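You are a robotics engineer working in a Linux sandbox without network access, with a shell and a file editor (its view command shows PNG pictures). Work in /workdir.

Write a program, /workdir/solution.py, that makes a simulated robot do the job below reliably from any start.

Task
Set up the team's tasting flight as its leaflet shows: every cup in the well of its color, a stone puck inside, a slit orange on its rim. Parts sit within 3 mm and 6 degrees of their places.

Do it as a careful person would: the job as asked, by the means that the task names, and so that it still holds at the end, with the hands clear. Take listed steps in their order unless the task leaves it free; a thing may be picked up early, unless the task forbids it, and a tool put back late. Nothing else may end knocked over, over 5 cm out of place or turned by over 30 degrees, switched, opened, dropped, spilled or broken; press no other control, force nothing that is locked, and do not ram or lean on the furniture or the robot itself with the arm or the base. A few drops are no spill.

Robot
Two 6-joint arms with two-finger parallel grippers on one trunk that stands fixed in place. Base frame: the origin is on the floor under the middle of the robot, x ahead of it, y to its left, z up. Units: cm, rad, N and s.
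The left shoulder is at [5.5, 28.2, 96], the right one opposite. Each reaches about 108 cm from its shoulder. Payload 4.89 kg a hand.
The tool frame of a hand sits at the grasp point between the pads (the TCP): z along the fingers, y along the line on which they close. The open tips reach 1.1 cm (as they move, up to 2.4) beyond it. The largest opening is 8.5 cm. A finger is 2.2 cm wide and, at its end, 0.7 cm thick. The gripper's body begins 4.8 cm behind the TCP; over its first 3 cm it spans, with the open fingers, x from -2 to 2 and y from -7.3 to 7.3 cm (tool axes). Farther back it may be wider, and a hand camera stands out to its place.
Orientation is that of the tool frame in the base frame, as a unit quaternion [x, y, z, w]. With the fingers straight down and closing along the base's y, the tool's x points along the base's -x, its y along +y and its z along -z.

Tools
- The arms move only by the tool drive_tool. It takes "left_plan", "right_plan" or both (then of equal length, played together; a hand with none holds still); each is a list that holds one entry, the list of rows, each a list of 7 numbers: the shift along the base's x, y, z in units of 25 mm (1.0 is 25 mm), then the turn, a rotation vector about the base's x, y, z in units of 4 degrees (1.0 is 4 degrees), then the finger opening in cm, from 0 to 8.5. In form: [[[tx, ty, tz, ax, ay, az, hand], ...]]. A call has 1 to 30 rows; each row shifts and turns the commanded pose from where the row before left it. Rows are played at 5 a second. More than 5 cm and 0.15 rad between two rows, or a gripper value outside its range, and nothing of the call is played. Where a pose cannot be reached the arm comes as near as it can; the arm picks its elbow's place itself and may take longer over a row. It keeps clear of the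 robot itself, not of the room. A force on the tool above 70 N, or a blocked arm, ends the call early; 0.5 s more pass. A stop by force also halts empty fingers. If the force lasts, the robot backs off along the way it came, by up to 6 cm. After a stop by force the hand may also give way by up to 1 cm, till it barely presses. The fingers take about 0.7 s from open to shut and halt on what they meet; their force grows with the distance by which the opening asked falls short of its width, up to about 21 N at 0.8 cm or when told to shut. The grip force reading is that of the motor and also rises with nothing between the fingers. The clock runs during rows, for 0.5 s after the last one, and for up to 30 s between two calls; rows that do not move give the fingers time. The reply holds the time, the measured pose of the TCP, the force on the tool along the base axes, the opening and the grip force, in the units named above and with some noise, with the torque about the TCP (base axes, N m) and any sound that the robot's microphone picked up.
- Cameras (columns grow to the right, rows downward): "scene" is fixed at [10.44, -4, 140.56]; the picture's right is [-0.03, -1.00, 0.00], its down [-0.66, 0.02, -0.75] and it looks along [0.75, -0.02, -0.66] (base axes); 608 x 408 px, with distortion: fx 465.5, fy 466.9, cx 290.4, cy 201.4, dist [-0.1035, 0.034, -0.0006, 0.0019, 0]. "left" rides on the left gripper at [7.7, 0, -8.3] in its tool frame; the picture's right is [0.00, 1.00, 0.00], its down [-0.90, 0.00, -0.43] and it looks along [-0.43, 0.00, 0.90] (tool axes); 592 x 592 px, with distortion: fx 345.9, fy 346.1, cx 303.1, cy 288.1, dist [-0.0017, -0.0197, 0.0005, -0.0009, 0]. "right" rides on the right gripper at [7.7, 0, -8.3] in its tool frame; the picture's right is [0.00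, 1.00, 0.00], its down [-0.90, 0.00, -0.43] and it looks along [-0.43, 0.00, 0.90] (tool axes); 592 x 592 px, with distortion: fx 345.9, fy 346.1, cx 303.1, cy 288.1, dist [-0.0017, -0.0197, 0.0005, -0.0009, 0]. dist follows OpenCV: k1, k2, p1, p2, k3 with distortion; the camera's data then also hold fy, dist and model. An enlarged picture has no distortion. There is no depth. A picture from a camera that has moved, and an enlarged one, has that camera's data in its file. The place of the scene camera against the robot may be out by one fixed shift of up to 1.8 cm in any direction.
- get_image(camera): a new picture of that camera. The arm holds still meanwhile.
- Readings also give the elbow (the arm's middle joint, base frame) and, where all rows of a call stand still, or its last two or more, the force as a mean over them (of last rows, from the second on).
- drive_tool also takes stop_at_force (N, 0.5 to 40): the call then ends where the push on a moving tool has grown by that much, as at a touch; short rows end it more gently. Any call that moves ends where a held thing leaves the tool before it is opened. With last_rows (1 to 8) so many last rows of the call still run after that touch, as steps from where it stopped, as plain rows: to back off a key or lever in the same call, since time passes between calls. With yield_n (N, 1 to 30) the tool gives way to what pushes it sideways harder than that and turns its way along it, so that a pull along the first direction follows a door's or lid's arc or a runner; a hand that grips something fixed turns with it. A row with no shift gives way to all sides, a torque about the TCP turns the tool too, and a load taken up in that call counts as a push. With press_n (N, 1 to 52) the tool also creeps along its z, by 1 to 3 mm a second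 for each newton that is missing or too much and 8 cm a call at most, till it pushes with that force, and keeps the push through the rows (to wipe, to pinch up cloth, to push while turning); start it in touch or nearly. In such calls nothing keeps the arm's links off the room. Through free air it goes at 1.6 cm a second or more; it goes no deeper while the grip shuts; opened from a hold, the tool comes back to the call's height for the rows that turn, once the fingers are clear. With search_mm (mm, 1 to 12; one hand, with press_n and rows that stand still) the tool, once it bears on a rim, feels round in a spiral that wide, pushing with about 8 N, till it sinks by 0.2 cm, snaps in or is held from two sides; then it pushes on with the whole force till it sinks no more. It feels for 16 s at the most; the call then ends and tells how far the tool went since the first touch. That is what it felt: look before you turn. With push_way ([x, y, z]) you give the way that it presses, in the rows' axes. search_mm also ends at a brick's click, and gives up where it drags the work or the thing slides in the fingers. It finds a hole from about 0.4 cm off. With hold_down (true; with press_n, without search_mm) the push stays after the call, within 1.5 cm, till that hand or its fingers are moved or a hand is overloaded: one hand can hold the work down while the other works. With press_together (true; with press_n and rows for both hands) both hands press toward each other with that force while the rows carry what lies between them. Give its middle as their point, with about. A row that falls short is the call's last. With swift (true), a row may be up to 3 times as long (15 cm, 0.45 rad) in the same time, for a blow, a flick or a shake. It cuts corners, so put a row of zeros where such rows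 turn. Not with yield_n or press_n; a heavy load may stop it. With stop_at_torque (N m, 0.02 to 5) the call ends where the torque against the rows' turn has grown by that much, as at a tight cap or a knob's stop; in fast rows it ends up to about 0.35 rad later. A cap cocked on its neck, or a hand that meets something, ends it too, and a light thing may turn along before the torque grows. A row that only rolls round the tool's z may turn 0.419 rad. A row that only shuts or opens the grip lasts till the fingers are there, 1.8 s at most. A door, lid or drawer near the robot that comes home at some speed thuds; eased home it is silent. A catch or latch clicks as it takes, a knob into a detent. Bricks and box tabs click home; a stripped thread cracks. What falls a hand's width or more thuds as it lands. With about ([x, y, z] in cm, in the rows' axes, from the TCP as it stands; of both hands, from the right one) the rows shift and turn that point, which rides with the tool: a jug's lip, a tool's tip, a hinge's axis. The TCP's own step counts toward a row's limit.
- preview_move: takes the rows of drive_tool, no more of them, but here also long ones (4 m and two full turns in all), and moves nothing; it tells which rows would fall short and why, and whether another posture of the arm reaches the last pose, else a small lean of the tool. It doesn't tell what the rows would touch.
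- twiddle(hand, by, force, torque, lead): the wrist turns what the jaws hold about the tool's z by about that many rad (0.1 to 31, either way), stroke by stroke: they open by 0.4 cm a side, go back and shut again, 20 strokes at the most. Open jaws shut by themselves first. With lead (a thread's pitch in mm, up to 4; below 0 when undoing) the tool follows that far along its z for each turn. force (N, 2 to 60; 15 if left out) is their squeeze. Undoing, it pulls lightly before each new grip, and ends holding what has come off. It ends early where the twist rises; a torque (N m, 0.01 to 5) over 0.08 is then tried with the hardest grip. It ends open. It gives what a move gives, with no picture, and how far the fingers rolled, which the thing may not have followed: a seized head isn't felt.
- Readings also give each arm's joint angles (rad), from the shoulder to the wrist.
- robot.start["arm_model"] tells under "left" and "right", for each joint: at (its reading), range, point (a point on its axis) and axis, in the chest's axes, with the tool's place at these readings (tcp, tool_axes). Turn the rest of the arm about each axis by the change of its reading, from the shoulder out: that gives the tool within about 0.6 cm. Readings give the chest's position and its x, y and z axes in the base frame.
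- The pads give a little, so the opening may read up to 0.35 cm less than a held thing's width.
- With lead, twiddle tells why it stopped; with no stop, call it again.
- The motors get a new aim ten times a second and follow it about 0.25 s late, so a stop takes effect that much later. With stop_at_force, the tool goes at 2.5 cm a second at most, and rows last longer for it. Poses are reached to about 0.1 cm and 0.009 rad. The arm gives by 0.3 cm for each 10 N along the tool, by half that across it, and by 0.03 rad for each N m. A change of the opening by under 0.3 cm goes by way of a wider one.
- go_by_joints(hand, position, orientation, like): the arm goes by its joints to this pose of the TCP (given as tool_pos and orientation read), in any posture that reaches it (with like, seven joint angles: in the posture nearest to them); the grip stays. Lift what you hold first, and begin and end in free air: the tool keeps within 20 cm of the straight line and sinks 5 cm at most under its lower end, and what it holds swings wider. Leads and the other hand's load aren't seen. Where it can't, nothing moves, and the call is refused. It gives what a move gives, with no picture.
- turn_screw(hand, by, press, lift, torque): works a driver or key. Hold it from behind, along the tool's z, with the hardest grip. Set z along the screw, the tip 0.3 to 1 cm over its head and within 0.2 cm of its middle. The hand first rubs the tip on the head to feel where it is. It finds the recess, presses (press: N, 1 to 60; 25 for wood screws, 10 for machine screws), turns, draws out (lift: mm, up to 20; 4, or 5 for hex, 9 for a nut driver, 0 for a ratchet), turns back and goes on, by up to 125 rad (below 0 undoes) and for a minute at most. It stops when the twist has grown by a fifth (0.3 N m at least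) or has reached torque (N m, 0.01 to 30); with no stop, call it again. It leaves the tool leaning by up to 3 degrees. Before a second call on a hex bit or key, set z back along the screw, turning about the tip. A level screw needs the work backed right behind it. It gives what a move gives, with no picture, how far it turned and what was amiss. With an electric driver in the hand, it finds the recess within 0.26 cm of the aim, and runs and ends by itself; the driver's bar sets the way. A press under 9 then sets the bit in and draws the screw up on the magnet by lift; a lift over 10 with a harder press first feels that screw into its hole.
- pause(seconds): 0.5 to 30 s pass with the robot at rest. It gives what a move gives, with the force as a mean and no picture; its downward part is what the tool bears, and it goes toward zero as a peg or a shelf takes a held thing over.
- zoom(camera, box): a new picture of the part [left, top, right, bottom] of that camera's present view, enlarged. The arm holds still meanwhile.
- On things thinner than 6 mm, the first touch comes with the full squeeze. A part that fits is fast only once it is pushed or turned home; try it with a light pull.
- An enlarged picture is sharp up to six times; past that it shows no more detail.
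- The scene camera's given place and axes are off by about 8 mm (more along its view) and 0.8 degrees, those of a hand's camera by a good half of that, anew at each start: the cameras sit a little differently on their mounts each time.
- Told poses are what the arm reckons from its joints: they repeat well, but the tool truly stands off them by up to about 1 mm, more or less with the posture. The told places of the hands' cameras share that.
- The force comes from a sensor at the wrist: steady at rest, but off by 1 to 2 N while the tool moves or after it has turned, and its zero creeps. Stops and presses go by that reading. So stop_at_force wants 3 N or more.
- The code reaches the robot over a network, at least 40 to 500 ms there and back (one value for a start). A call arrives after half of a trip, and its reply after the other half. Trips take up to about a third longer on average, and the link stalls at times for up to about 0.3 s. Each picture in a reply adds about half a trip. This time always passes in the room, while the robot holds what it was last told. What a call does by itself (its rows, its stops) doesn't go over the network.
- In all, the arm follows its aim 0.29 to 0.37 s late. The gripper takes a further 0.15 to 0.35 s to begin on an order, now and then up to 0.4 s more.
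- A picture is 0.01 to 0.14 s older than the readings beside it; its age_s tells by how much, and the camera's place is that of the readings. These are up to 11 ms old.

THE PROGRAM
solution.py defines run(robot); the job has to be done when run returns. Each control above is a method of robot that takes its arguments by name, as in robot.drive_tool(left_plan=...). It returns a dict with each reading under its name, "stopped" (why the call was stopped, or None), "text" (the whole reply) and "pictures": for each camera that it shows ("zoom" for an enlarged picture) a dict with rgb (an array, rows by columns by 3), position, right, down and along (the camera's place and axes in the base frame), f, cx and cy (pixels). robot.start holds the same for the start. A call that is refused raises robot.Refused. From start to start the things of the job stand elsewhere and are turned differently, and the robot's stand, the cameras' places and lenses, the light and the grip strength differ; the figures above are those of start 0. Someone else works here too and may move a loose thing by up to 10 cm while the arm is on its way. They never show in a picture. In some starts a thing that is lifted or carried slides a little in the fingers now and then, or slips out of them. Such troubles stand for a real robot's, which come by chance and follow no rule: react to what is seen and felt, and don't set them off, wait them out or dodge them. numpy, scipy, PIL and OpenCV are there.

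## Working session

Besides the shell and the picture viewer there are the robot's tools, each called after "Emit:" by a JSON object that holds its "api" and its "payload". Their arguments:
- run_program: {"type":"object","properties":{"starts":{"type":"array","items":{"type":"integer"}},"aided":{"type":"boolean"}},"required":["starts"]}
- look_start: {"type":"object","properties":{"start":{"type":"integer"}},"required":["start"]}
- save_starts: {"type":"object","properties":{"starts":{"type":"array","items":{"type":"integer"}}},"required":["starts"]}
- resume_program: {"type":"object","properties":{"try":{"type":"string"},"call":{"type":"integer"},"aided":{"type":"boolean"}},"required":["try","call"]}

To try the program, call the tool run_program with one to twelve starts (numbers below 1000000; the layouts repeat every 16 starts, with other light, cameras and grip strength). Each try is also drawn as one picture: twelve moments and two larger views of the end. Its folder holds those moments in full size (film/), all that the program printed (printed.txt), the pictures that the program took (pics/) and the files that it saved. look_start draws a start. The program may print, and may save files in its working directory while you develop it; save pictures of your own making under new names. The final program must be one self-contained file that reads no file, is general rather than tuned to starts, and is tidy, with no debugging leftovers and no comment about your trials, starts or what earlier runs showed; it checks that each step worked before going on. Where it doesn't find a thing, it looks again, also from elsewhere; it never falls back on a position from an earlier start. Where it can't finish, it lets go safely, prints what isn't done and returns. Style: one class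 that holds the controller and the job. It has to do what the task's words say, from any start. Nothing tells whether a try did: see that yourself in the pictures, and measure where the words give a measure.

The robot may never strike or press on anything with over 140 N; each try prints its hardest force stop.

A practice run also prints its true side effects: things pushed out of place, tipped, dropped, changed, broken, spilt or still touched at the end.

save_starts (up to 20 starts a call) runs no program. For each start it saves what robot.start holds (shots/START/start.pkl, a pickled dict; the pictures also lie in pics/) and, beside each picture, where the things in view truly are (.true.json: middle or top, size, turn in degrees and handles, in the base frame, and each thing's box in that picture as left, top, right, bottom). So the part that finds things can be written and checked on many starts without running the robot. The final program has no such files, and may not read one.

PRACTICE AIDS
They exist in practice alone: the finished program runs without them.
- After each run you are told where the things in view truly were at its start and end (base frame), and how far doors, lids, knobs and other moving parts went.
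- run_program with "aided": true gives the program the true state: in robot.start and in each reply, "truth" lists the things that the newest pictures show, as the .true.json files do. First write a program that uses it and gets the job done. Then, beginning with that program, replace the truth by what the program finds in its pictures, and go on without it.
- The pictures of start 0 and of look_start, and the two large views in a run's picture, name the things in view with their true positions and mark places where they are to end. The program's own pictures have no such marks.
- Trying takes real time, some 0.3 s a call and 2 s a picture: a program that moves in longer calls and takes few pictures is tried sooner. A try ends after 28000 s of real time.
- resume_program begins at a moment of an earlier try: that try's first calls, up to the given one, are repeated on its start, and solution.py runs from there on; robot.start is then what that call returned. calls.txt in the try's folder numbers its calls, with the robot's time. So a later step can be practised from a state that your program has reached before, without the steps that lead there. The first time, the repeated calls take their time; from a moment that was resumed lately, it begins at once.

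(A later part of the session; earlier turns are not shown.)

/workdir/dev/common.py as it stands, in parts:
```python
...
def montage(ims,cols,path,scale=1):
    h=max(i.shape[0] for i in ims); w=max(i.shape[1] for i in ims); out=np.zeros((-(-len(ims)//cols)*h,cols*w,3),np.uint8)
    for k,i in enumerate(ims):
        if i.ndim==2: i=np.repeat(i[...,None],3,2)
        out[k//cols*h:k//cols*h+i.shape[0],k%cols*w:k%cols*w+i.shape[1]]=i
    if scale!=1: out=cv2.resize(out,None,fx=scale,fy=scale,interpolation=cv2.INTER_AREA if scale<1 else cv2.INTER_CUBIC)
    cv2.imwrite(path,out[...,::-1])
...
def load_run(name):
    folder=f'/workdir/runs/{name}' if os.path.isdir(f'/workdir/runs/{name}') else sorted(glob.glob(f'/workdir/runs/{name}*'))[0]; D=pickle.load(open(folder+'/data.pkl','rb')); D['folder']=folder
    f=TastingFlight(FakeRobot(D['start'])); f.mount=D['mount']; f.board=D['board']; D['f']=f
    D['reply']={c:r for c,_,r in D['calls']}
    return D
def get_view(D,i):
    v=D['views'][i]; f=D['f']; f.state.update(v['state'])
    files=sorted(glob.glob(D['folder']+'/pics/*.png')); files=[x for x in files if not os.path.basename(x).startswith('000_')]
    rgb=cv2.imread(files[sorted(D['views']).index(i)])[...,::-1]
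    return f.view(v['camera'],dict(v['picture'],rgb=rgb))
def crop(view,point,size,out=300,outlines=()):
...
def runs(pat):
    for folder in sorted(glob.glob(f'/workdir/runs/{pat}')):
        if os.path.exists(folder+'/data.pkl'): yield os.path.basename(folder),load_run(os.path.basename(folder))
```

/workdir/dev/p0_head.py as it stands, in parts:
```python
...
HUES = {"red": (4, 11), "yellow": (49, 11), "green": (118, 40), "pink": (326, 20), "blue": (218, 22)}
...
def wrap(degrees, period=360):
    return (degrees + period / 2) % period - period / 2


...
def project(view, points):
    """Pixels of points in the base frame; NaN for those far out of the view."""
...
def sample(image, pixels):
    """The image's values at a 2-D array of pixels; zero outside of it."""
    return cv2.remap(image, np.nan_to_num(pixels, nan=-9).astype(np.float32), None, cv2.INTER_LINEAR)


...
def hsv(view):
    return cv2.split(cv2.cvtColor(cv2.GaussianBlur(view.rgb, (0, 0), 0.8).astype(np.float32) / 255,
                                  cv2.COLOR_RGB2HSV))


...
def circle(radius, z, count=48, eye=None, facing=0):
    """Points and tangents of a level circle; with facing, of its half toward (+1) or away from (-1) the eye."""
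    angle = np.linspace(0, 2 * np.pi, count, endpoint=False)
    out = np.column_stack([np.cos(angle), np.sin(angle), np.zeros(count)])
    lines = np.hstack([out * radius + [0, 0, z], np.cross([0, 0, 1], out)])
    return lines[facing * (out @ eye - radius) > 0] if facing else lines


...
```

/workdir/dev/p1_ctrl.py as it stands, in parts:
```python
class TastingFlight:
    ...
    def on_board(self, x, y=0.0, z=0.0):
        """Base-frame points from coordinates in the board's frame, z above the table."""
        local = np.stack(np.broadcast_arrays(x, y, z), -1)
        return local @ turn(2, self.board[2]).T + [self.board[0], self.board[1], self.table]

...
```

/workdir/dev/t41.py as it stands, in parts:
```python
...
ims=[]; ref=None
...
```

Emit:
{"api": "run_program", "payload": {"starts": [61,64,66,68,69,70,74,75,79], "aided": true}}

```text
start 61: the program ran to its end; ended at 232 s after 121 calls; force stops 0; side effects: none; picture: runs/021_start61/film.png
truly, at the start (base frame, cm): red tasting cup middle [64.6, -15.9, 76.8], turned -9.0 degrees; chilling stone puck middle [50.9, -2.7, 74.8], turned -4.0 degrees; orange half-wheel middle [78.0, -30.9, 75.9], turned 44.0 degrees; yellow tasting cup middle [69.4, 16.2, 76.8], turned 28.0 degrees; chilling stone puck middle [71.3, -20.8, 74.8], turned -120.0 degrees; orange half-wheel middle [81.0, -34.0, 75.9], turned 44.0 degrees; green tasting cup middle [93.4, -6.0, 76.8], turned 5.0 degrees; chilling stone puck middle [58.1, -7.8, 74.8], turned 9.0 degrees; orange half-wheel middle [84.1, -37.2, 75.9], turned 44.0 degrees; pink tasting cup middle [76.4, 6.9, 76.8], turned -21.0 degrees; chilling stone puck middle [44.8, 13.2, 74.8], turned -115.0 degrees; orange half-wheel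 middle [87.2, -40.3, 75.9], turned 44.0 degrees; blue tasting cup middle [84.9, 3.2, 76.8], turned -51.0 degrees; chilling stone puck middle [54.7, -13.1, 74.8], turned 43.0 degrees; orange half-wheel middle [90.3, -43.5, 75.9], turned 44.0 degrees; tasting flight leaflet middle [104.6, 10.5, 87.3], turned -57.0 degrees
truly, at the end (base frame, cm): red tasting cup middle [62.4, 1.2, 77.7], turned 1.0 degrees; chilling stone puck middle [50.9, -2.7, 74.8], turned -4.0 degrees; orange half-wheel middle [78.0, -30.9, 75.9], turned 44.0 degrees; yellow tasting cup middle [68.3, -4.7, 77.7], turned 8.0 degrees; chilling stone puck middle [71.3, -20.8, 74.8], turned -120.0 degrees; orange half-wheel middle [81.0, -34.0, 75.9], turned 44.0 degrees; green tasting cup middle [74.2, -10.7, 77.7], turned 5.0 degrees; chilling stone puck middle [68.4, -4.9, 77.1], turned 8.0 degrees; orange half-wheel middle [84.1, -37.2, 75.9], turned 44.0 degrees; pink tasting cup middle [80.2, -16.6, 77.7], turned -32.0 degrees; chilling stone puck middle [44.8, 13.2, 74.8], turned -115.0 degrees; orange half-wheel middle [87.2, -40.3, 75.9], turned 44.0 degrees; blue tasting cup middle [86.2, -22.5, 77.7], turned -71.0 degrees; chilling stone puck middle [54.7, -13.1, 74.8], turned 43.0 degrees; orange half-wheel middle [90.3, -43.5, 75.9], turned 44.0 degrees; hockey stick serving board middle [77.7, -9.7, 74.9], turned -45.0 degrees

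<run_path>.Trouble: the puck is not between the fingers

During handling of the above exception, another exception occurred:

Traceback (most recent call last):
  File "solution.py", line 1566, in run
    if kind == mode: f.parts.remove(plan.part)
                     ~~~~~~~~~~~~~~^^^^^^^^^^^
ValueError: The truth value of an array with more than one element is ambiguous. Use a.any() or a.all()

puck

start 64: the program ran to its end; ended at 260 s after 121 calls; force stops 0; side effects: none; picture: runs/021_start64/film.png
truly, at the start (base frame, cm): red tasting cup middle [88.8, -3.8, 76.8], turned -42.0 degrees; chilling stone puck middle [50.0, -3.5, 74.8], turned 171.0 degrees; orange half-wheel middle [75.4, -32.5, 75.9], turned 46.0 degrees; yellow tasting cup middle [77.2, 21.4, 76.8], turned 43.0 degrees; chilling stone puck middle [53.2, -11.0, 74.8], turned 16.0 degrees; orange half-wheel middle [78.5, -35.6, 75.9], turned 46.0 degrees; green tasting cup middle [96.3, -9.1, 76.8], turned -104.0 degrees; chilling stone puck middle [71.4, -27.7, 74.8], turned 117.0 degrees; orange half-wheel middle [81.7, -38.7, 75.9], turned 46.0 degrees; pink tasting cup middle [77.1, 9.5, 76.8], turned 103.0 degrees; chilling stone puck middle [61.6, -18.7, 74.8], turned -47.0 degrees; orange half-wheel middle [84.8, -41.8, 75.9], turned 46.0 degrees; blue tasting cup middle [81.9, 1.4, 76.8], turned -39.0 degrees; chilling stone puck middle [68.8, -16.4, 74.8], turned -161.0 degrees; orange half-wheel middle [88.0, -44.8, 75.9], turned 46.0 degrees; garnish rest middle [81.7, -38.7, 74.6], turned -44.0 degrees
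truly, at the end (base frame, cm): red tasting cup middle [62.3, 1.3, 77.7], turned -31.0 degrees; chilling stone puck middle [50.0, -3.5, 74.8], turned 171.0 degrees; orange half-wheel middle [75.4, -32.6, 75.9], turned 46.0 degrees; yellow tasting cup middle [68.3, -4.7, 77.7], turned 23.0 degrees; chilling stone puck middle [53.2, -11.0, 74.8], turned 16.0 degrees; orange half-wheel middle [78.6, -35.6, 75.9], turned 46.0 degrees; green tasting cup middle [74.2, -10.6, 77.7], turned -104.0 degrees; chilling stone puck middle [71.4, -27.7, 74.8], turned 117.0 degrees; orange half-wheel middle [84.0, -33.7, 76.1], turned 36.0 degrees; pink tasting cup middle [80.2, -16.6, 77.7], turned 83.0 degrees; chilling stone puck middle [61.6, -18.7, 74.8], turned -47.0 degrees; orange half-wheel middle [84.9, -41.8, 75.9], turned 46.0 degrees; blue tasting cup middle [86.2, -22.6, 77.7], turned -49.0 degrees; chilling stone puck middle [68.8, -16.4, 74.8], turned -161.0 degrees; orange half-wheel middle [88.0, -44.9, 75.9], turned 46.0 degrees; hockey stick serving board middle [77.7, -9.7, 74.9], turned -45.0 degrees
run_path>.Trouble: the orange is not between the fingers

During handling of the above exception, another exception occurred:

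Traceback (most recent call last):
  File "solution.py", line 1566, in run
    if kind == mode: f.parts.remove(plan.part)
                     ~~~~~~~~~~~~~~^^^^^^^^^^^
ValueError: The truth value of an array with more than one element is ambiguous. Use a.any() or a.all()

orange

start 66: the program ran to its end; ended at 290 s after 161 calls; force stops 0; side effects: none; picture: runs/021_start66/film.png
truly, at the start (base frame, cm): red tasting cup middle [86.4, -8.2, 76.8], turned -26.0 degrees; chilling stone puck middle [38.6, -0.1, 74.8], turned 51.0 degrees; orange half-wheel middle [69.0, -30.1, 75.9], turned 39.0 degrees; yellow tasting cup middle [65.5, 16.2, 76.8], turned 12.0 degrees; chilling stone puck middle [40.9, 7.7, 74.8], turned 85.0 degrees; orange half-wheel middle [71.8, -33.5, 75.9], turned 39.0 degrees; green tasting cup middle [98.5, -19.4, 76.8], turned 48.0 degrees; chilling stone puck middle [64.6, -24.4, 74.8], turned 150.0 degrees; orange half-wheel middle [74.5, -36.9, 75.9], turned 39.0 degrees; pink tasting cup middle [74.1, 7.0, 76.8], turned -139.0 degrees; chilling stone puck middle [46.5, -12.5, 74.8], turned 97.0 degrees; orange half-wheel middle [77.3, -40.4, 75.9], turned 39.0 degrees; blue tasting cup middle [80.4, -0.5, 76.8], turned -43.0 degrees; chilling stone puck middle [56.2, -12.4, 74.8], turned 81.0 degrees; orange half-wheel middle [80.1, -43.8, 75.9], turned 39.0 degrees; hockey stick serving board middle [74.2, -13.2, 74.9], turned -45.0 degrees
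truly, at the end (base frame, cm): red tasting cup middle [58.9, -2.3, 77.7], turned -20.0 degrees; chilling stone puck middle [38.6, -0.1, 74.8], turned 51.0 degrees; orange half-wheel middle [69.0, -30.1, 75.9], turned 39.0 degrees; yellow tasting cup middle [64.7, -8.3, 77.7], turned -7.0 degrees; chilling stone puck middle [40.9, 7.7, 74.8], turned 85.0 degrees; orange half-wheel middle [71.8, -33.5, 75.9], turned 39.0 degrees; green tasting cup middle [70.8, -14.2, 77.7], turned 51.0 degrees; chilling stone puck middle [64.6, -24.4, 74.8], turned 150.0 degrees; orange half-wheel middle [74.5, -36.9, 75.9], turned 39.0 degrees; pink tasting cup middle [74.1, 7.0, 76.8], turned -139.0 degrees; chilling stone puck middle [46.5, -12.5, 74.8], turned 97.0 degrees; orange half-wheel middle [77.3, -40.4, 75.9], turned 39.0 degrees; blue tasting cup middle [82.6, -26.0, 77.7], turned -65.0 degrees; chilling stone puck middle [56.2, -12.4, 74.8], turned 81.0 degrees; orange half-wheel middle [80.1, -43.8, 75.9], turned 39.0 degrees; hockey stick serving board middle [74.2, -13.2, 74.9], turned -45.0 degrees
f(kind, well))
                                  ~~~~~~~~~~~~~^^^^^^^^^^^^
  File "solution.py", line 1053, in place_of
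    return self.place_on(self.placed("cup", well), kind)
           ~~~~~~~~~~~~~^^^^^^^^^^^^^^^^^^^^^^^^^^^^^^^^
  File "solution.py", line 1044, in place_on
    rim = cup.pose[:3] + [0, 0, CUP_HEIGHT]
          ^^^^^^^^
AttributeError: 'NoneType' object has no attribute 'pose'

puck

start 68: the program ran to its end; ended at 79 s after 42 calls; force stops 0; side effects: none; picture: runs/021_start68/film.png
truly, at the start (base frame, cm): red tasting cup middle [83.7, -4.3, 76.8], turned 13.0 degrees; chilling stone puck middle [48.5, 17.4, 74.8], turned -43.0 degrees; orange half-wheel middle [70.5, -32.2, 75.9], turned 52.0 degrees; yellow tasting cup middle [36.9, 0.5, 76.8], turned -56.0 degrees; chilling stone puck middle [61.6, 19.7, 74.8], turned -30.0 degrees; orange half-wheel middle [74.0, -34.9, 75.9], turned 52.0 degrees; green tasting cup middle [95.5, -16.4, 76.8], turned -106.0 degrees; chilling stone puck middle [62.9, -18.7, 74.8], turned 148.0 degrees; orange half-wheel middle [77.4, -37.7, 75.9], turned 52.0 degrees; pink tasting cup middle [50.9, -15.3, 76.8], turned -127.0 degrees; chilling stone puck middle [56.6, -20.5, 74.8], turned -61.0 degrees; orange half-wheel middle [80.9, -40.4, 75.9], turned 52.0 degrees; blue tasting cup middle [74.7, 7.8, 76.8], turned 17.0 degrees; chilling stone puck middle [67.1, -24.0, 74.8], turned 29.0 degrees; orange half-wheel middle [84.4, -43.1, 75.9], turned 52.0 degrees; garnish rest middle [77.4, -37.7, 74.6], turned -38.0 degrees
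truly, at the end (base frame, cm): red tasting cup middle [83.7, -4.3, 76.8], turned 13.0 degrees; orange half-wheel middle [70.5, -32.2, 75.9], turned 52.0 degrees; yellow tasting cup middle [36.9, 0.5, 76.8], turned -56.0 degrees; chilling stone puck middle [61.6, 19.7, 74.8], turned -30.0 degrees; orange half-wheel middle [74.0, -34.9, 75.9], turned 52.0 degrees; green tasting cup middle [85.5, -15.0, 76.8], turned -117.0 degrees; chilling stone puck middle [62.9, -18.7, 74.8], turned 148.0 degrees; orange half-wheel middle [77.4, -37.7, 75.9], turned 52.0 degrees; pink tasting cup middle [50.9, -15.3, 76.8], turned -127.0 degrees; chilling stone puck middle [56.6, -20.5, 74.8], turned -61.0 degrees; orange half-wheel middle [80.9, -40.4, 75.9], turned 52.0 degrees; blue tasting cup middle [74.7, 7.8, 76.8], turned 17.0 degrees; chilling stone puck middle [67.1, -24.0, 74.8], turned 29.0 degrees; orange half-wheel middle [84.4, -43.1, 75.9], turned 52.0 degrees; hockey stick serving board middle [74.2, -13.2, 74.9], turned -45.0 degrees; garnish rest middle [77.4, -37.7, 74.6], turned -38.0 degrees
)
<run_path>.Trouble: the cup is not between the fingers

During handling of the above exception, another exception occurred:

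Traceback (most recent call last):
  File "solution.py", line 1566, in run
    if kind == mode: f.parts.remove(plan.part)
                     ~~~~~~~~~~~~~~^^^^^^^^^^^
ValueError: The truth value of an array with more than one element is ambiguous. Use a.any() or a.all()

cup

start 69: the program ran to its end; ended at 97 s after 42 calls; force stops 0; side effects: none; picture: runs/021_start69/film.png
truly, at the start (base frame, cm): red tasting cup middle [80.6, 2.0, 76.8], turned -26.0 degrees; chilling stone puck middle [45.5, 5.6, 74.8], turned -66.0 degrees; orange half-wheel middle [77.6, -30.7, 75.9], turned 50.0 degrees; yellow tasting cup middle [48.5, 0.0, 76.8], turned -46.0 degrees; chilling stone puck middle [49.3, -9.4, 74.8], turned -131.0 degrees; orange half-wheel middle [81.0, -33.5, 75.9], turned 50.0 degrees; green tasting cup middle [91.7, -6.4, 76.8], turned -130.0 degrees; chilling stone puck middle [60.1, -22.4, 74.8], turned 57.0 degrees; orange half-wheel middle [84.4, -36.4, 75.9], turned 50.0 degrees; pink tasting cup middle [66.3, 21.5, 76.8], turned 128.0 degrees; chilling stone puck middle [72.6, -21.6, 74.8], turned 101.0 degrees; orange half-wheel middle [87.7, -39.2, 75.9], turned 50.0 degrees; blue tasting cup middle [58.6, -11.7, 76.8], turned -165.0 degrees; chilling stone puck middle [68.5, -17.2, 74.8], turned -84.0 degrees; orange half-wheel middle [91.1, -42.0, 75.9], turned 50.0 degrees; hockey stick serving board middle [77.7, -9.7, 74.9], turned -45.0 degrees
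truly, at the end (base frame, cm): red tasting cup middle [80.6, 2.0, 76.8], turned -26.0 degrees; chilling stone puck middle [45.5, 5.6, 74.8], turned -66.0 degrees; orange half-wheel middle [77.6, -30.7, 75.9], turned 50.0 degrees; yellow tasting cup middle [48.5, 0.0, 76.8], turned -46.0 degrees; chilling stone puck middle [49.3, -9.4, 74.8], turned -131.0 degrees; green tasting cup middle [84.7, -8.6, 76.8], turned -131.0 degrees; chilling stone puck middle [60.1, -22.4, 74.8], turned 57.0 degrees; orange half-wheel middle [84.4, -36.4, 75.9], turned 50.0 degrees; pink tasting cup middle [66.3, 21.5, 76.8], turned 128.0 degrees; chilling stone puck middle [72.6, -21.6, 74.8], turned 101.0 degrees; orange half-wheel middle [87.7, -39.2, 75.9], turned 50.0 degrees; blue tasting cup middle [58.6, -11.7, 76.8], turned -165.0 degrees; chilling stone puck middle [68.5, -17.2, 74.8], turned -84.0 degrees; orange half-wheel middle [91.1, -42.0, 75.9], turned 50.0 degrees; hockey stick serving board middle [77.7, -9.7, 74.9], turned -45.0 degrees; garnish rest middle [84.4, -36.4, 74.6], turned -40.0 degrees
)
<run_path>.Trouble: the cup is not between the fingers

During handling of the above exception, another exception occurred:

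Traceback (most recent call last):
  File "solution.py", line 1566, in run
    if kind == mode: f.parts.remove(plan.part)
                     ~~~~~~~~~~~~~~^^^^^^^^^^^
ValueError: The truth value of an array with more than one element is ambiguous. Use a.any() or a.all()

cup

start 70: the program ran to its end; ended at 291 s after 122 calls; force stops 0; side effects: none; picture: runs/021_start70/film.png
truly, at the start (base frame, cm): red tasting cup middle [85.0, -6.5, 76.8], turned -23.0 degrees; chilling stone puck middle [53.8, -13.5, 74.8], turned -162.0 degrees; orange half-wheel middle [75.1, -33.3, 75.9], turned 45.0 degrees; yellow tasting cup middle [39.6, 8.8, 76.8], turned 6.0 degrees; chilling stone puck middle [47.0, -3.0, 74.8], turned 178.0 degrees; orange half-wheel middle [78.2, -36.5, 75.9], turned 45.0 degrees; green tasting cup middle [92.7, -12.9, 76.8], turned -32.0 degrees; chilling stone puck middle [71.4, 9.6, 74.8], turned 60.0 degrees; orange half-wheel middle [81.3, -39.6, 75.9], turned 45.0 degrees; pink tasting cup middle [80.1, 3.3, 76.8], turned -78.0 degrees; chilling stone puck middle [72.0, -40.5, 74.8], turned 177.0 degrees; orange half-wheel middle [84.4, -42.7, 75.9], turned 45.0 degrees; blue tasting cup middle [66.9, -27.1, 76.8], turned -47.0 degrees; chilling stone puck middle [51.9, -7.6, 74.8], turned -130.0 degrees; orange half-wheel middle [87.5, -45.9, 75.9], turned 45.0 degrees; hockey stick serving board middle [74.2, -13.2, 74.9], turned -45.0 degrees
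truly, at the end (base frame, cm): red tasting cup middle [58.8, -2.2, 77.7], turned -12.0 degrees; chilling stone puck middle [58.3, -9.5, 75.5], turned 135.0 degrees; orange half-wheel middle [75.1, -33.3, 75.9], turned 45.0 degrees; yellow tasting cup middle [64.8, -8.2, 77.7], turned 6.0 degrees; chilling stone puck middle [47.0, -3.0, 74.8], turned 178.0 degrees; orange half-wheel middle [78.2, -36.5, 75.9], turned 45.0 degrees; green tasting cup middle [70.7, -14.2, 77.7], turned -32.0 degrees; chilling stone puck middle [71.4, 9.6, 74.8], turned 60.0 degrees; orange half-wheel middle [81.3, -39.6, 75.9], turned 45.0 degrees; pink tasting cup middle [76.6, -20.0, 77.7], turned -89.0 degrees; chilling stone puck middle [72.0, -40.5, 74.8], turned 177.0 degrees; orange half-wheel middle [84.4, -42.7, 75.9], turned 45.0 degrees; blue tasting cup middle [82.6, -26.0, 77.7], turned -47.0 degrees; chilling stone puck middle [51.9, -7.6, 74.8], turned -130.0 degrees; orange half-wheel middle [87.5, -45.9, 75.9], turned 45.0 degrees; hockey stick serving board middle [74.2, -13.2, 74.9], turned -45.0 degrees

<run_path>.Trouble: the puck is not between the fingers

During handling of the above exception, another exception occurred:

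Traceback (most recent call last):
  File "solution.py", line 1566, in run
    if kind == mode: f.parts.remove(plan.part)
                     ~~~~~~~~~~~~~~^^^^^^^^^^^
ValueError: The truth value of an array with more than one element is ambiguous. Use a.any() or a.all()

puck

start 74: the program ran to its end; ended at 290 s after 136 calls; force stops 0; side effects: none; picture: runs/021_start74/film.png
truly, at the start (base frame, cm): red tasting cup middle [93.6, -4.1, 76.8], turned -63.0 degrees; chilling stone puck middle [94.8, 25.2, 74.8], turned -66.0 degrees; orange half-wheel middle [67.1, -7.8, 75.9], turned 6.0 degrees; yellow tasting cup middle [66.0, 17.5, 76.8], turned 148.0 degrees; chilling stone puck middle [66.0, 36.3, 74.8], turned -98.0 degrees; orange half-wheel middle [67.6, -12.2, 75.9], turned 6.0 degrees; green tasting cup middle [92.8, -18.6, 76.8], turned -69.0 degrees; chilling stone puck middle [63.7, -0.6, 74.8], turned 144.0 degrees; orange half-wheel middle [68.0, -16.6, 75.9], turned 6.0 degrees; pink tasting cup middle [94.2, 11.0, 76.8], turned -85.0 degrees; chilling stone puck middle [66.7, 8.2, 74.8], turned 34.0 degrees; orange half-wheel middle [68.4, -20.9, 75.9], turned 6.0 degrees; blue tasting cup middle [70.7, 0.2, 76.8], turned 110.0 degrees; chilling stone puck middle [63.8, 24.4, 74.8], turned -4.0 degrees; orange half-wheel middle [68.9, -25.3, 75.9], turned 6.0 degrees; garnish rest middle [68.0, -16.6, 74.6], turned -84.0 degrees
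truly, at the end (base frame, cm): red tasting cup middle [80.1, 16.8, 77.7], turned -53.0 degrees; chilling stone puck middle [94.8, 25.2, 74.8], turned -66.0 degrees; orange half-wheel middle [67.1, -7.8, 75.9], turned 6.0 degrees; yellow tasting cup middle [80.1, 8.3, 77.7], turned 138.0 degrees; chilling stone puck middle [66.0, 36.3, 74.8], turned -98.0 degrees; orange half-wheel middle [67.6, -12.2, 75.9], turned 6.0 degrees; green tasting cup middle [80.1, 0.0, 77.7], turned -49.0 degrees; chilling stone puck middle [63.7, -0.6, 74.8], turned 144.0 degrees; orange half-wheel middle [68.0, -16.6, 75.9], turned 6.0 degrees; pink tasting cup middle [80.0, -8.5, 77.7], turned -105.0 degrees; chilling stone puck middle [68.4, -1.0, 74.8], turned 65.0 degrees; orange half-wheel middle [68.4, -20.9, 75.9], turned 6.0 degrees; blue tasting cup middle [80.0, -16.9, 77.7], turned 100.0 degrees; chilling stone puck middle [63.8, 24.4, 74.8], turned -4.0 degrees; orange half-wheel middle [68.9, -25.3, 75.9], turned 6.0 degrees; hockey stick serving board middle [83.1, -1.8, 74.9], turned -90.0 degrees

<run_path>.Trouble: the puck is not between the fingers

During handling of the above exception, another exception occurred:

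Traceback (most recent call last):
  File "solution.py", line 1566, in run
    if kind == mode: f.parts.remove(plan.part)
                     ~~~~~~~~~~~~~~^^^^^^^^^^^
ValueError: The truth value of an array with more than one element is ambiguous. Use a.any() or a.all()

puck

start 75: the program ran to its end; ended at 306 s after 155 calls; force stops 0; side effects: none; picture: runs/021_start75/film.png
truly, at the start (base frame, cm): red tasting cup middle [91.5, -7.6, 76.8], turned 156.0 degrees; chilling stone puck middle [46.3, 12.7, 74.8], turned -173.0 degrees; orange half-wheel middle [73.4, -31.3, 75.9], turned 32.0 degrees; yellow tasting cup middle [68.8, 13.4, 76.8], turned -48.0 degrees; chilling stone puck middle [45.0, -4.0, 74.8], turned 46.0 degrees; orange half-wheel middle [75.8, -35.0, 75.9], turned 32.0 degrees; green tasting cup middle [100.8, -19.8, 76.8], turned 177.0 degrees; chilling stone puck middle [56.7, -21.3, 74.8], turned -98.0 degrees; orange half-wheel middle [78.2, -38.7, 75.9], turned 32.0 degrees; pink tasting cup middle [72.5, 6.4, 76.8], turned 150.0 degrees; chilling stone puck middle [51.9, -6.6, 74.8], turned 157.0 degrees; orange half-wheel middle [80.5, -42.4, 75.9], turned 32.0 degrees; blue tasting cup middle [81.8, -1.0, 76.8], turned -109.0 degrees; chilling stone puck middle [69.2, -25.9, 74.8], turned -34.0 degrees; orange half-wheel middle [82.9, -46.2, 75.9], turned 32.0 degrees; garnish rest middle [78.2, -38.7, 74.6], turned -58.0 degrees
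truly, at the end (base frame, cm): red tasting cup middle [58.8, -2.3, 77.7], turned 167.0 degrees; chilling stone puck middle [46.3, 12.7, 74.8], turned -173.0 degrees; orange half-wheel middle [73.4, -31.3, 75.9], turned 32.0 degrees; yellow tasting cup middle [64.8, -8.2, 77.7], turned -57.0 degrees; chilling stone puck middle [45.0, -4.0, 74.8], turned 46.0 degrees; orange half-wheel middle [86.6, -27.8, 77.2], turned 23.0 degrees; green tasting cup middle [70.8, -14.2, 77.7], turned -172.0 degrees; chilling stone puck middle [56.7, -21.3, 74.8], turned -98.0 degrees; orange half-wheel middle [78.2, -38.7, 75.9], turned 32.0 degrees; pink tasting cup middle [76.6, -20.1, 77.7], turned 127.0 degrees; orange half-wheel middle [80.5, -42.4, 75.9], turned 32.0 degrees; blue tasting cup middle [82.6, -26.1, 77.7], turned -130.0 degrees; chilling stone puck middle [69.2, -25.9, 74.8], turned -34.0 degrees; orange half-wheel middle [82.9, -46.2, 75.9], turned 32.0 degrees; hockey stick serving board middle [74.2, -13.2, 74.9], turned -45.0 degrees; garnish rest middle [78.2, -38.7, 74.6], turned -58.0 degrees
run_path>.Trouble: the orange is not between the fingers

During handling of the above exception, another exception occurred:

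Traceback (most recent call last):
  File "solution.py", line 1566, in run
    if kind == mode: f.parts.remove(plan.part)
                     ~~~~~~~~~~~~~~^^^^^^^^^^^
ValueError: The truth value of an array with more than one element is ambiguous. Use a.any() or a.all()

orange

start 79: the program ran to its end; ended at 238 s after 118 calls; force stops 0; side effects: none; picture: runs/021_start79/film.png
truly, at the start (base frame, cm): red tasting cup middle [75.6, 60.9, 76.8], turned -17.0 degrees; chilling stone puck middle [55.5, 31.8, 74.8], turned 29.0 degrees; orange half-wheel middle [79.9, 33.9, 75.9], turned 81.0 degrees; yellow tasting cup middle [28.8, 31.8, 76.8], turned -30.0 degrees; chilling stone puck middle [42.5, 36.2, 74.8], turned -123.0 degrees; orange half-wheel middle [84.3, 33.2, 75.9], turned 81.0 degrees; green tasting cup middle [87.8, 61.3, 76.8], turned 9.0 degrees; chilling stone puck middle [69.4, 30.4, 74.8], turned 29.0 degrees; orange half-wheel middle [88.6, 32.5, 75.9], turned 81.0 degrees; pink tasting cup middle [51.5, 60.5, 76.8], turned 8.0 degrees; chilling stone puck middle [43.1, 30.3, 74.8], turned -58.0 degrees; orange half-wheel middle [93.0, 31.8, 75.9], turned 81.0 degrees; blue tasting cup middle [65.3, 61.8, 76.8], turned 46.0 degrees; chilling stone puck middle [63.5, 34.4, 74.8], turned 15.0 degrees; orange half-wheel middle [97.3, 31.1, 75.9], turned 81.0 degrees; tasting flight leaflet middle [63.1, 78.7, 87.3], turned -3.0 degrees
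truly, at the end (base frame, cm): red tasting cup middle [48.2, 45.0, 77.7], turned -17.0 degrees; chilling stone puck middle [55.5, 31.8, 74.8], turned 29.0 degrees; orange half-wheel middle [79.6, 38.1, 76.9], turned 74.0 degrees; yellow tasting cup middle [56.6, 44.9, 77.7], turned -21.0 degrees; chilling stone puck middle [42.5, 36.2, 74.8], turned -123.0 degrees; orange half-wheel middle [84.2, 33.2, 75.9], turned 81.0 degrees; green tasting cup middle [65.0, 45.0, 77.7], turned -1.0 degrees; chilling stone puck middle [69.4, 30.4, 74.8], turned 29.0 degrees; orange half-wheel middle [88.6, 32.5, 75.9], turned 81.0 degrees; pink tasting cup middle [73.3, 45.0, 77.7], turned -12.0 degrees; chilling stone puck middle [43.1, 30.3, 74.8], turned -58.0 degrees; orange half-wheel middle [92.9, 31.8, 75.9], turned 81.0 degrees; blue tasting cup middle [81.9, 45.0, 77.7], turned 26.0 degrees; chilling stone puck middle [63.5, 34.4, 74.8], turned 15.0 degrees; orange half-wheel middle [97.3, 31.1, 75.9], turned 81.0 degrees; hockey stick serving board middle [66.8, 48.1, 74.9], turned 0.0 degrees
run_path>.Trouble: the orange is not between the fingers

During handling of the above exception, another exception occurred:

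Traceback (most recent call last):
  File "solution.py", line 1566, in run
    if kind == mode: f.parts.remove(plan.part)
                     ~~~~~~~~~~~~~~^^^^^^^^^^^
ValueError: The truth value of an array with more than one element is ambiguous. Use a.any() or a.all()

orange
```

```bash
cd /workdir && grep -v "fit\|STOP\|fingers\|left" runs/021_start66/trace.txt | cut -c1-170 | head -70; cd dev; python3 t41.py '02[01]_start6[13]' 
```

```text
survey call 0 t0
  spot 4.31
  well 0 0.96 0.61
  well 1 0.95 0.44
  well 2 0.95 0.39
  well 3 0.95 0.38
  well 4 0.95 0.61
  rack 0.93
  cup red 0.70 0.93
  cup yellow 0.66 0.92
  cup green 0.66 0.92
  cup pink 0.16 0.92
  cup pink 0.01 0.91
  cup pink 0.01 0.11
  cup pink 0.00 0.52
  cup blue 0.53 0.93
  pucks [(0.07, 0.95), (0.88, 0.93), (0.92, 0.91), (0.86, 0.9), (0.88, 0.88), (0.9, 0.87), (0.18, 0.55), (0.13, 0.49)]
  slots 0.74 0.82 0.80 0.72 0.79
  rack 0.93
  cup red 0.67 0.93
  cup yellow 0.63 0.91
  cup green 0.60 0.91
  cup pink 0.20 0.94
  cup pink 0.01 0.93
  cup pink 0.00 0.52
  cup pink 0.00 0.93
  cup blue 0.53 0.93
  pucks [(0.9, 0.94), (0.92, 0.91), (0.92, 0.89), (0.88, 0.89), (0.87, 0.88), (0.07, 0.51)]
  slots 0.75 0.80 0.79 0.71 0.73
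survey done call 53 board [ 70.71 -14.1  -45.  ] c c c c p p p p p o o o o o
take cup call 53 t85 right lean 20 cost 0.8 [ 98.57 -19.36  74.     0.     0.  ] -> [ 70.71 -14.1   74.9   10.     0.  ]
TROUBLE the cup is not where it should be
survey call 61 t100
  spot 4.44
  well 0 0.98 0.80
  well 1 0.97 0.64
  well 2 0.99 0.45
  well 3 0.98 0.36
  well 4 0.99 0.71
  rack 0.93
  cup red 0.75 0.86
  cup yellow 0.65 0.92
  cup green 0.49 0.93
  cup pink 0.18 0.93
  cup pink 0.01 0.86
  cup pink 0.01 0.31
  cup pink 0.00 0.17
  cup blue 0.62 0.90
  pucks [(0.07, 0.96), (0.89, 0.92), (0.93, 0.92), (0.85, 0.9), (0.91, 0.9), (0.96, 0.88), (0.21, 0.57), (0.19, 0.47)]
  slots 0.72 0.78 0.80 0.74 0.79
  rack 0.93
  cup red 0.67 0.90
  cup yellow 0.64 0.91
  cup green 0.57 0.92
  cup pink 0.21 0.95
  cup pink 0.01 0.90
  cup pink 0.00 0.13
  cup pink 0.00 0.77
  cup blue 0.59 0.93
  pucks [(0.91, 0.93), (0.9, 0.92), (0.99, 0.91), (0.9, 0.89), (0.94, 0.89), (0.07, 0.53)]
  slots 0.68 0.76 0.79 0.76 0.77
survey done call 98 board [ 70.74 -14.1  -45.02] c c c c p p p p p o o o o o
take cup call 98 t160 right lean -30 cost 1.5 [103.72 -26.56  74.   210.     0.  ] -> [ 70.74 -14.1   74.9  220.     0.  ]
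take cup call 130 t226 right lean -0 cost 0.1 [80.38 -0.52 74.    0.    0.  ] -> [ 82.61 -25.99  74.9  340.     0.  ]
  SLIDE [ 0.   -0.   -0.43  0.   -0.  ]
take cup call 146 t261 right lean -0 cost 0.2 [ 86.39  -8.18  74.   300.     0.  ] -> [ 58.86  -2.22  74.9  310.     0.  ]
Traceback (most recent call last):
  File "solution.py", line 1556, in run
    plan = f.choose(kind, wells)
  File "solution.py", line 1142, in choose
021_start61 0.337
```

```bash
cd /workdir/dev; python3 t41.py '02[01]_start[56][19]' | tr '\n' ' '; cat > t42.py <<'E'
from common import *
D=load_run('021_start66'); f=D['f']; ims=[]
for c in sorted(D['views'])[:12]:
    if D['views'][c]['camera']=='zoom': continue
    v=get_view(D,c); p=np.array([74.1,7.0,74,0,0]); u=project(v,p[:3])
    if (u>30).all() and (u<560).all():
        h,s,val=hsv(v); px=project(v,p[:3]+circle(1.4,1.4)[:,:3])[None]; pr=project(v,p[:3]+circle(2.45,5.6)[:,:3])[None]
        pw=project(v,f.on_board(8.4,0,.9)+circle(1.4,0)[:,:3])[None]
        print(c,v.camera,'floor',np.median(sample(v.rgb,px)[0],0),'rim',np.median(sample(v.rgb,pr)[0],0),'well',np.median(sample(v.rgb,pw)[0],0))
        ims.append(crop(v,p[:3]+[4,-5,2],34,300))
montage(ims[:6],6,'/tmp/m.png')
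E
python3 t42.py
```

```text
020_start59 0.999 021_start61 0.998 021_start69 0.998 3 scene floor [178.  93. 109.] rim [181.5 122.  117. ] well [253.  138.  172.5]
5 left floor [187.5 107.  123.5] rim [209.  153.5 165. ] well [245. 144. 177.]
7 left floor [213.  162.5 162. ] rim [157. 101. 107.] well [242.5 134.5 167. ]
9 left floor [68. 63. 60.] rim [70.5 66.5 62.5] well [255.  148.5 182.5]
16 right floor [199.5 118.5 133.5] rim [218. 156. 170.] well [250.5 144.  177.5]
18 right floor [63.5 55.  45. ] rim [62.  53.5 43. ] well [235.  128.5 160. ]
20 right floor [173.5  90.  104. ] rim [201.  119.  134.5] well [243.5 137.  169.5]
22 right floor [185. 105. 119.] rim [193.5 147.5 151.5] well [254. 146. 181.]
```

View /tmp/m.png

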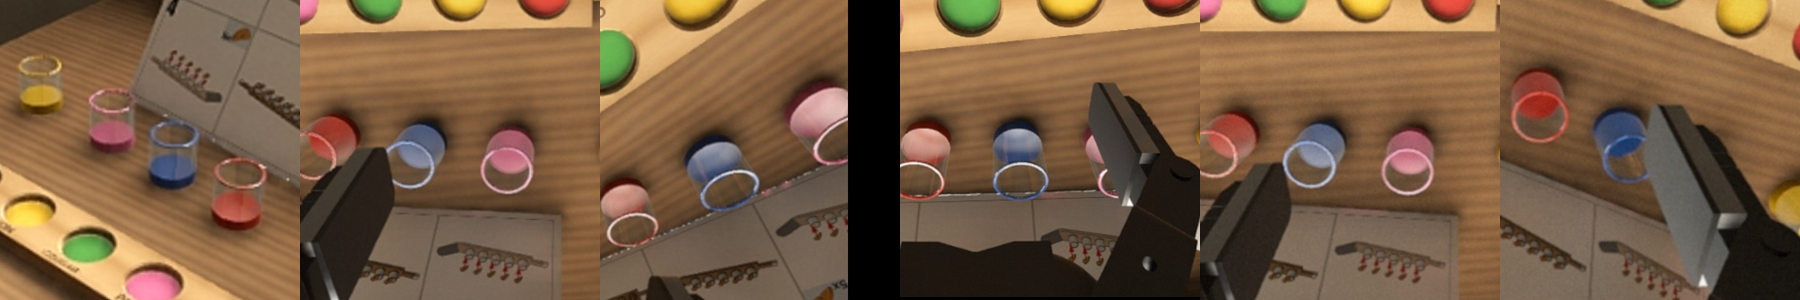

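```bash
cd /workdir/dev
cat > t43.py <<'E'
from common import *
for name,D in runs(sys.argv[1]):
    f=D['f']; ids=[c for c in sorted(D['views']) if D['views'][c]['camera']!='zoom'][:11]
    T={t['name']:t for c in ids[::-1] for t in D['truth'].get(c,[])}
    acc={}
    for c in ids:
        v=get_view(D,c); h,s,val=hsv(v)
        for k,col in enumerate(HUES):
            for what,p in (('w',f.on_board((k-2)*8.4,0,.9)),('c',np.array(T[col+' tasting cup']['centre'])-[0,0,1.4])):
                px=project(v,p+circle(1.3,0,24)[:,:3])[None]; ok=sample(v.clear,px)>.99
                px=np.round(px[ok]).astype(int)
                acc.setdefault((col,what),[]).extend(wrap(h[px[:,1],px[:,0]]-HUES[col][0]))
    print(name[-7:],'  '.join(f"{col[0]} {np.median(acc[col,'w']):4.0f}{np.median(acc[col,'c']):4.0f}" for col in HUES))
E
python3 t43.py '0[12][017]_*'
```

```text
start12 r    2   5  y    0  -5  g  -10 -17  p   14  21  b    0   3
start14 r    1   2  y   -1 -10  g   -9 -12  p    3  17  b    1   7
_start2 r    0   2  y   13  -4  g   -4  -9  p  -37   8  b   -8   3
start47 r    1   3  y   11  -4  g  -12 -16  p   -8  16  b   -0   5
start48 r    2   4  y    3  -5  g  -16 -26  p  -16  22  b   -1   7
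start49 r    1   2  y    5  -5  g  -10 -12  p    2  14  b    0   3
start51 r   -1   0  y   11  -2  g   -2  -0  p  -23   1  b   -1   4
start52 r    3   5  y    9  -4  g  -12 -18  p    2  13  b   -1   6
start53 r   -1  -3  y   11   4  g   -1   1  p  -18   5  b  -11  -2
start54 r    3   7  y   10  -4  g  -14 -21  p   -5  19  b   -6  -3
start55 r    0  -0  y    7   0  g   -3  -2  p   -6  10  b    0   5
start56 r   -0   0  y    2   0  g   -4   2  p   -2  12  b    0   3
start57 r    1   1  y    1  -5  g   -5  -8  p    2  11  b    0   4
start58 r   -0  -3  y   11   3  g    2  21  p  -13   4  b   -1  -1
start59 r   -1  -1  y    6  -6  g    1  -1  p  -23   4  b   -3   5
start63 r   -0  -0  y    4  -4  g   -5 -21  p   -3  12  b    1   6
start61 r    0   1  y    2  -5  g   -4  -6  p    2  12  b    0   4
start64 r    0  -2  y    4  -2  g   -2   3  p   -1   5  b    0   3
start66 r    2   5  y   -2  -6  g  -12 -22  p   15  25  b    0   7
start68 r   -1   1  y    2  -3  g    1  -9  p   -2   1  b    2   6
start69 r    2   2  y   11   5  g  -10 -14  p  -26  16  b   -8  -2
start70 r    1   4  y   -5  -5  g   -7 -22  p   12  21  b    2   2
start74 r    0   0  y    0  -2  g   -0  -2  p   -2  12  b   -0   0
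start75 r    1   1  y   11  -5  g   -5  -7  p  -18  11  b   -2   4
start79 r    1   2  y   10  -1  g   -3 -55  p  -23   8  b   -3   2
```

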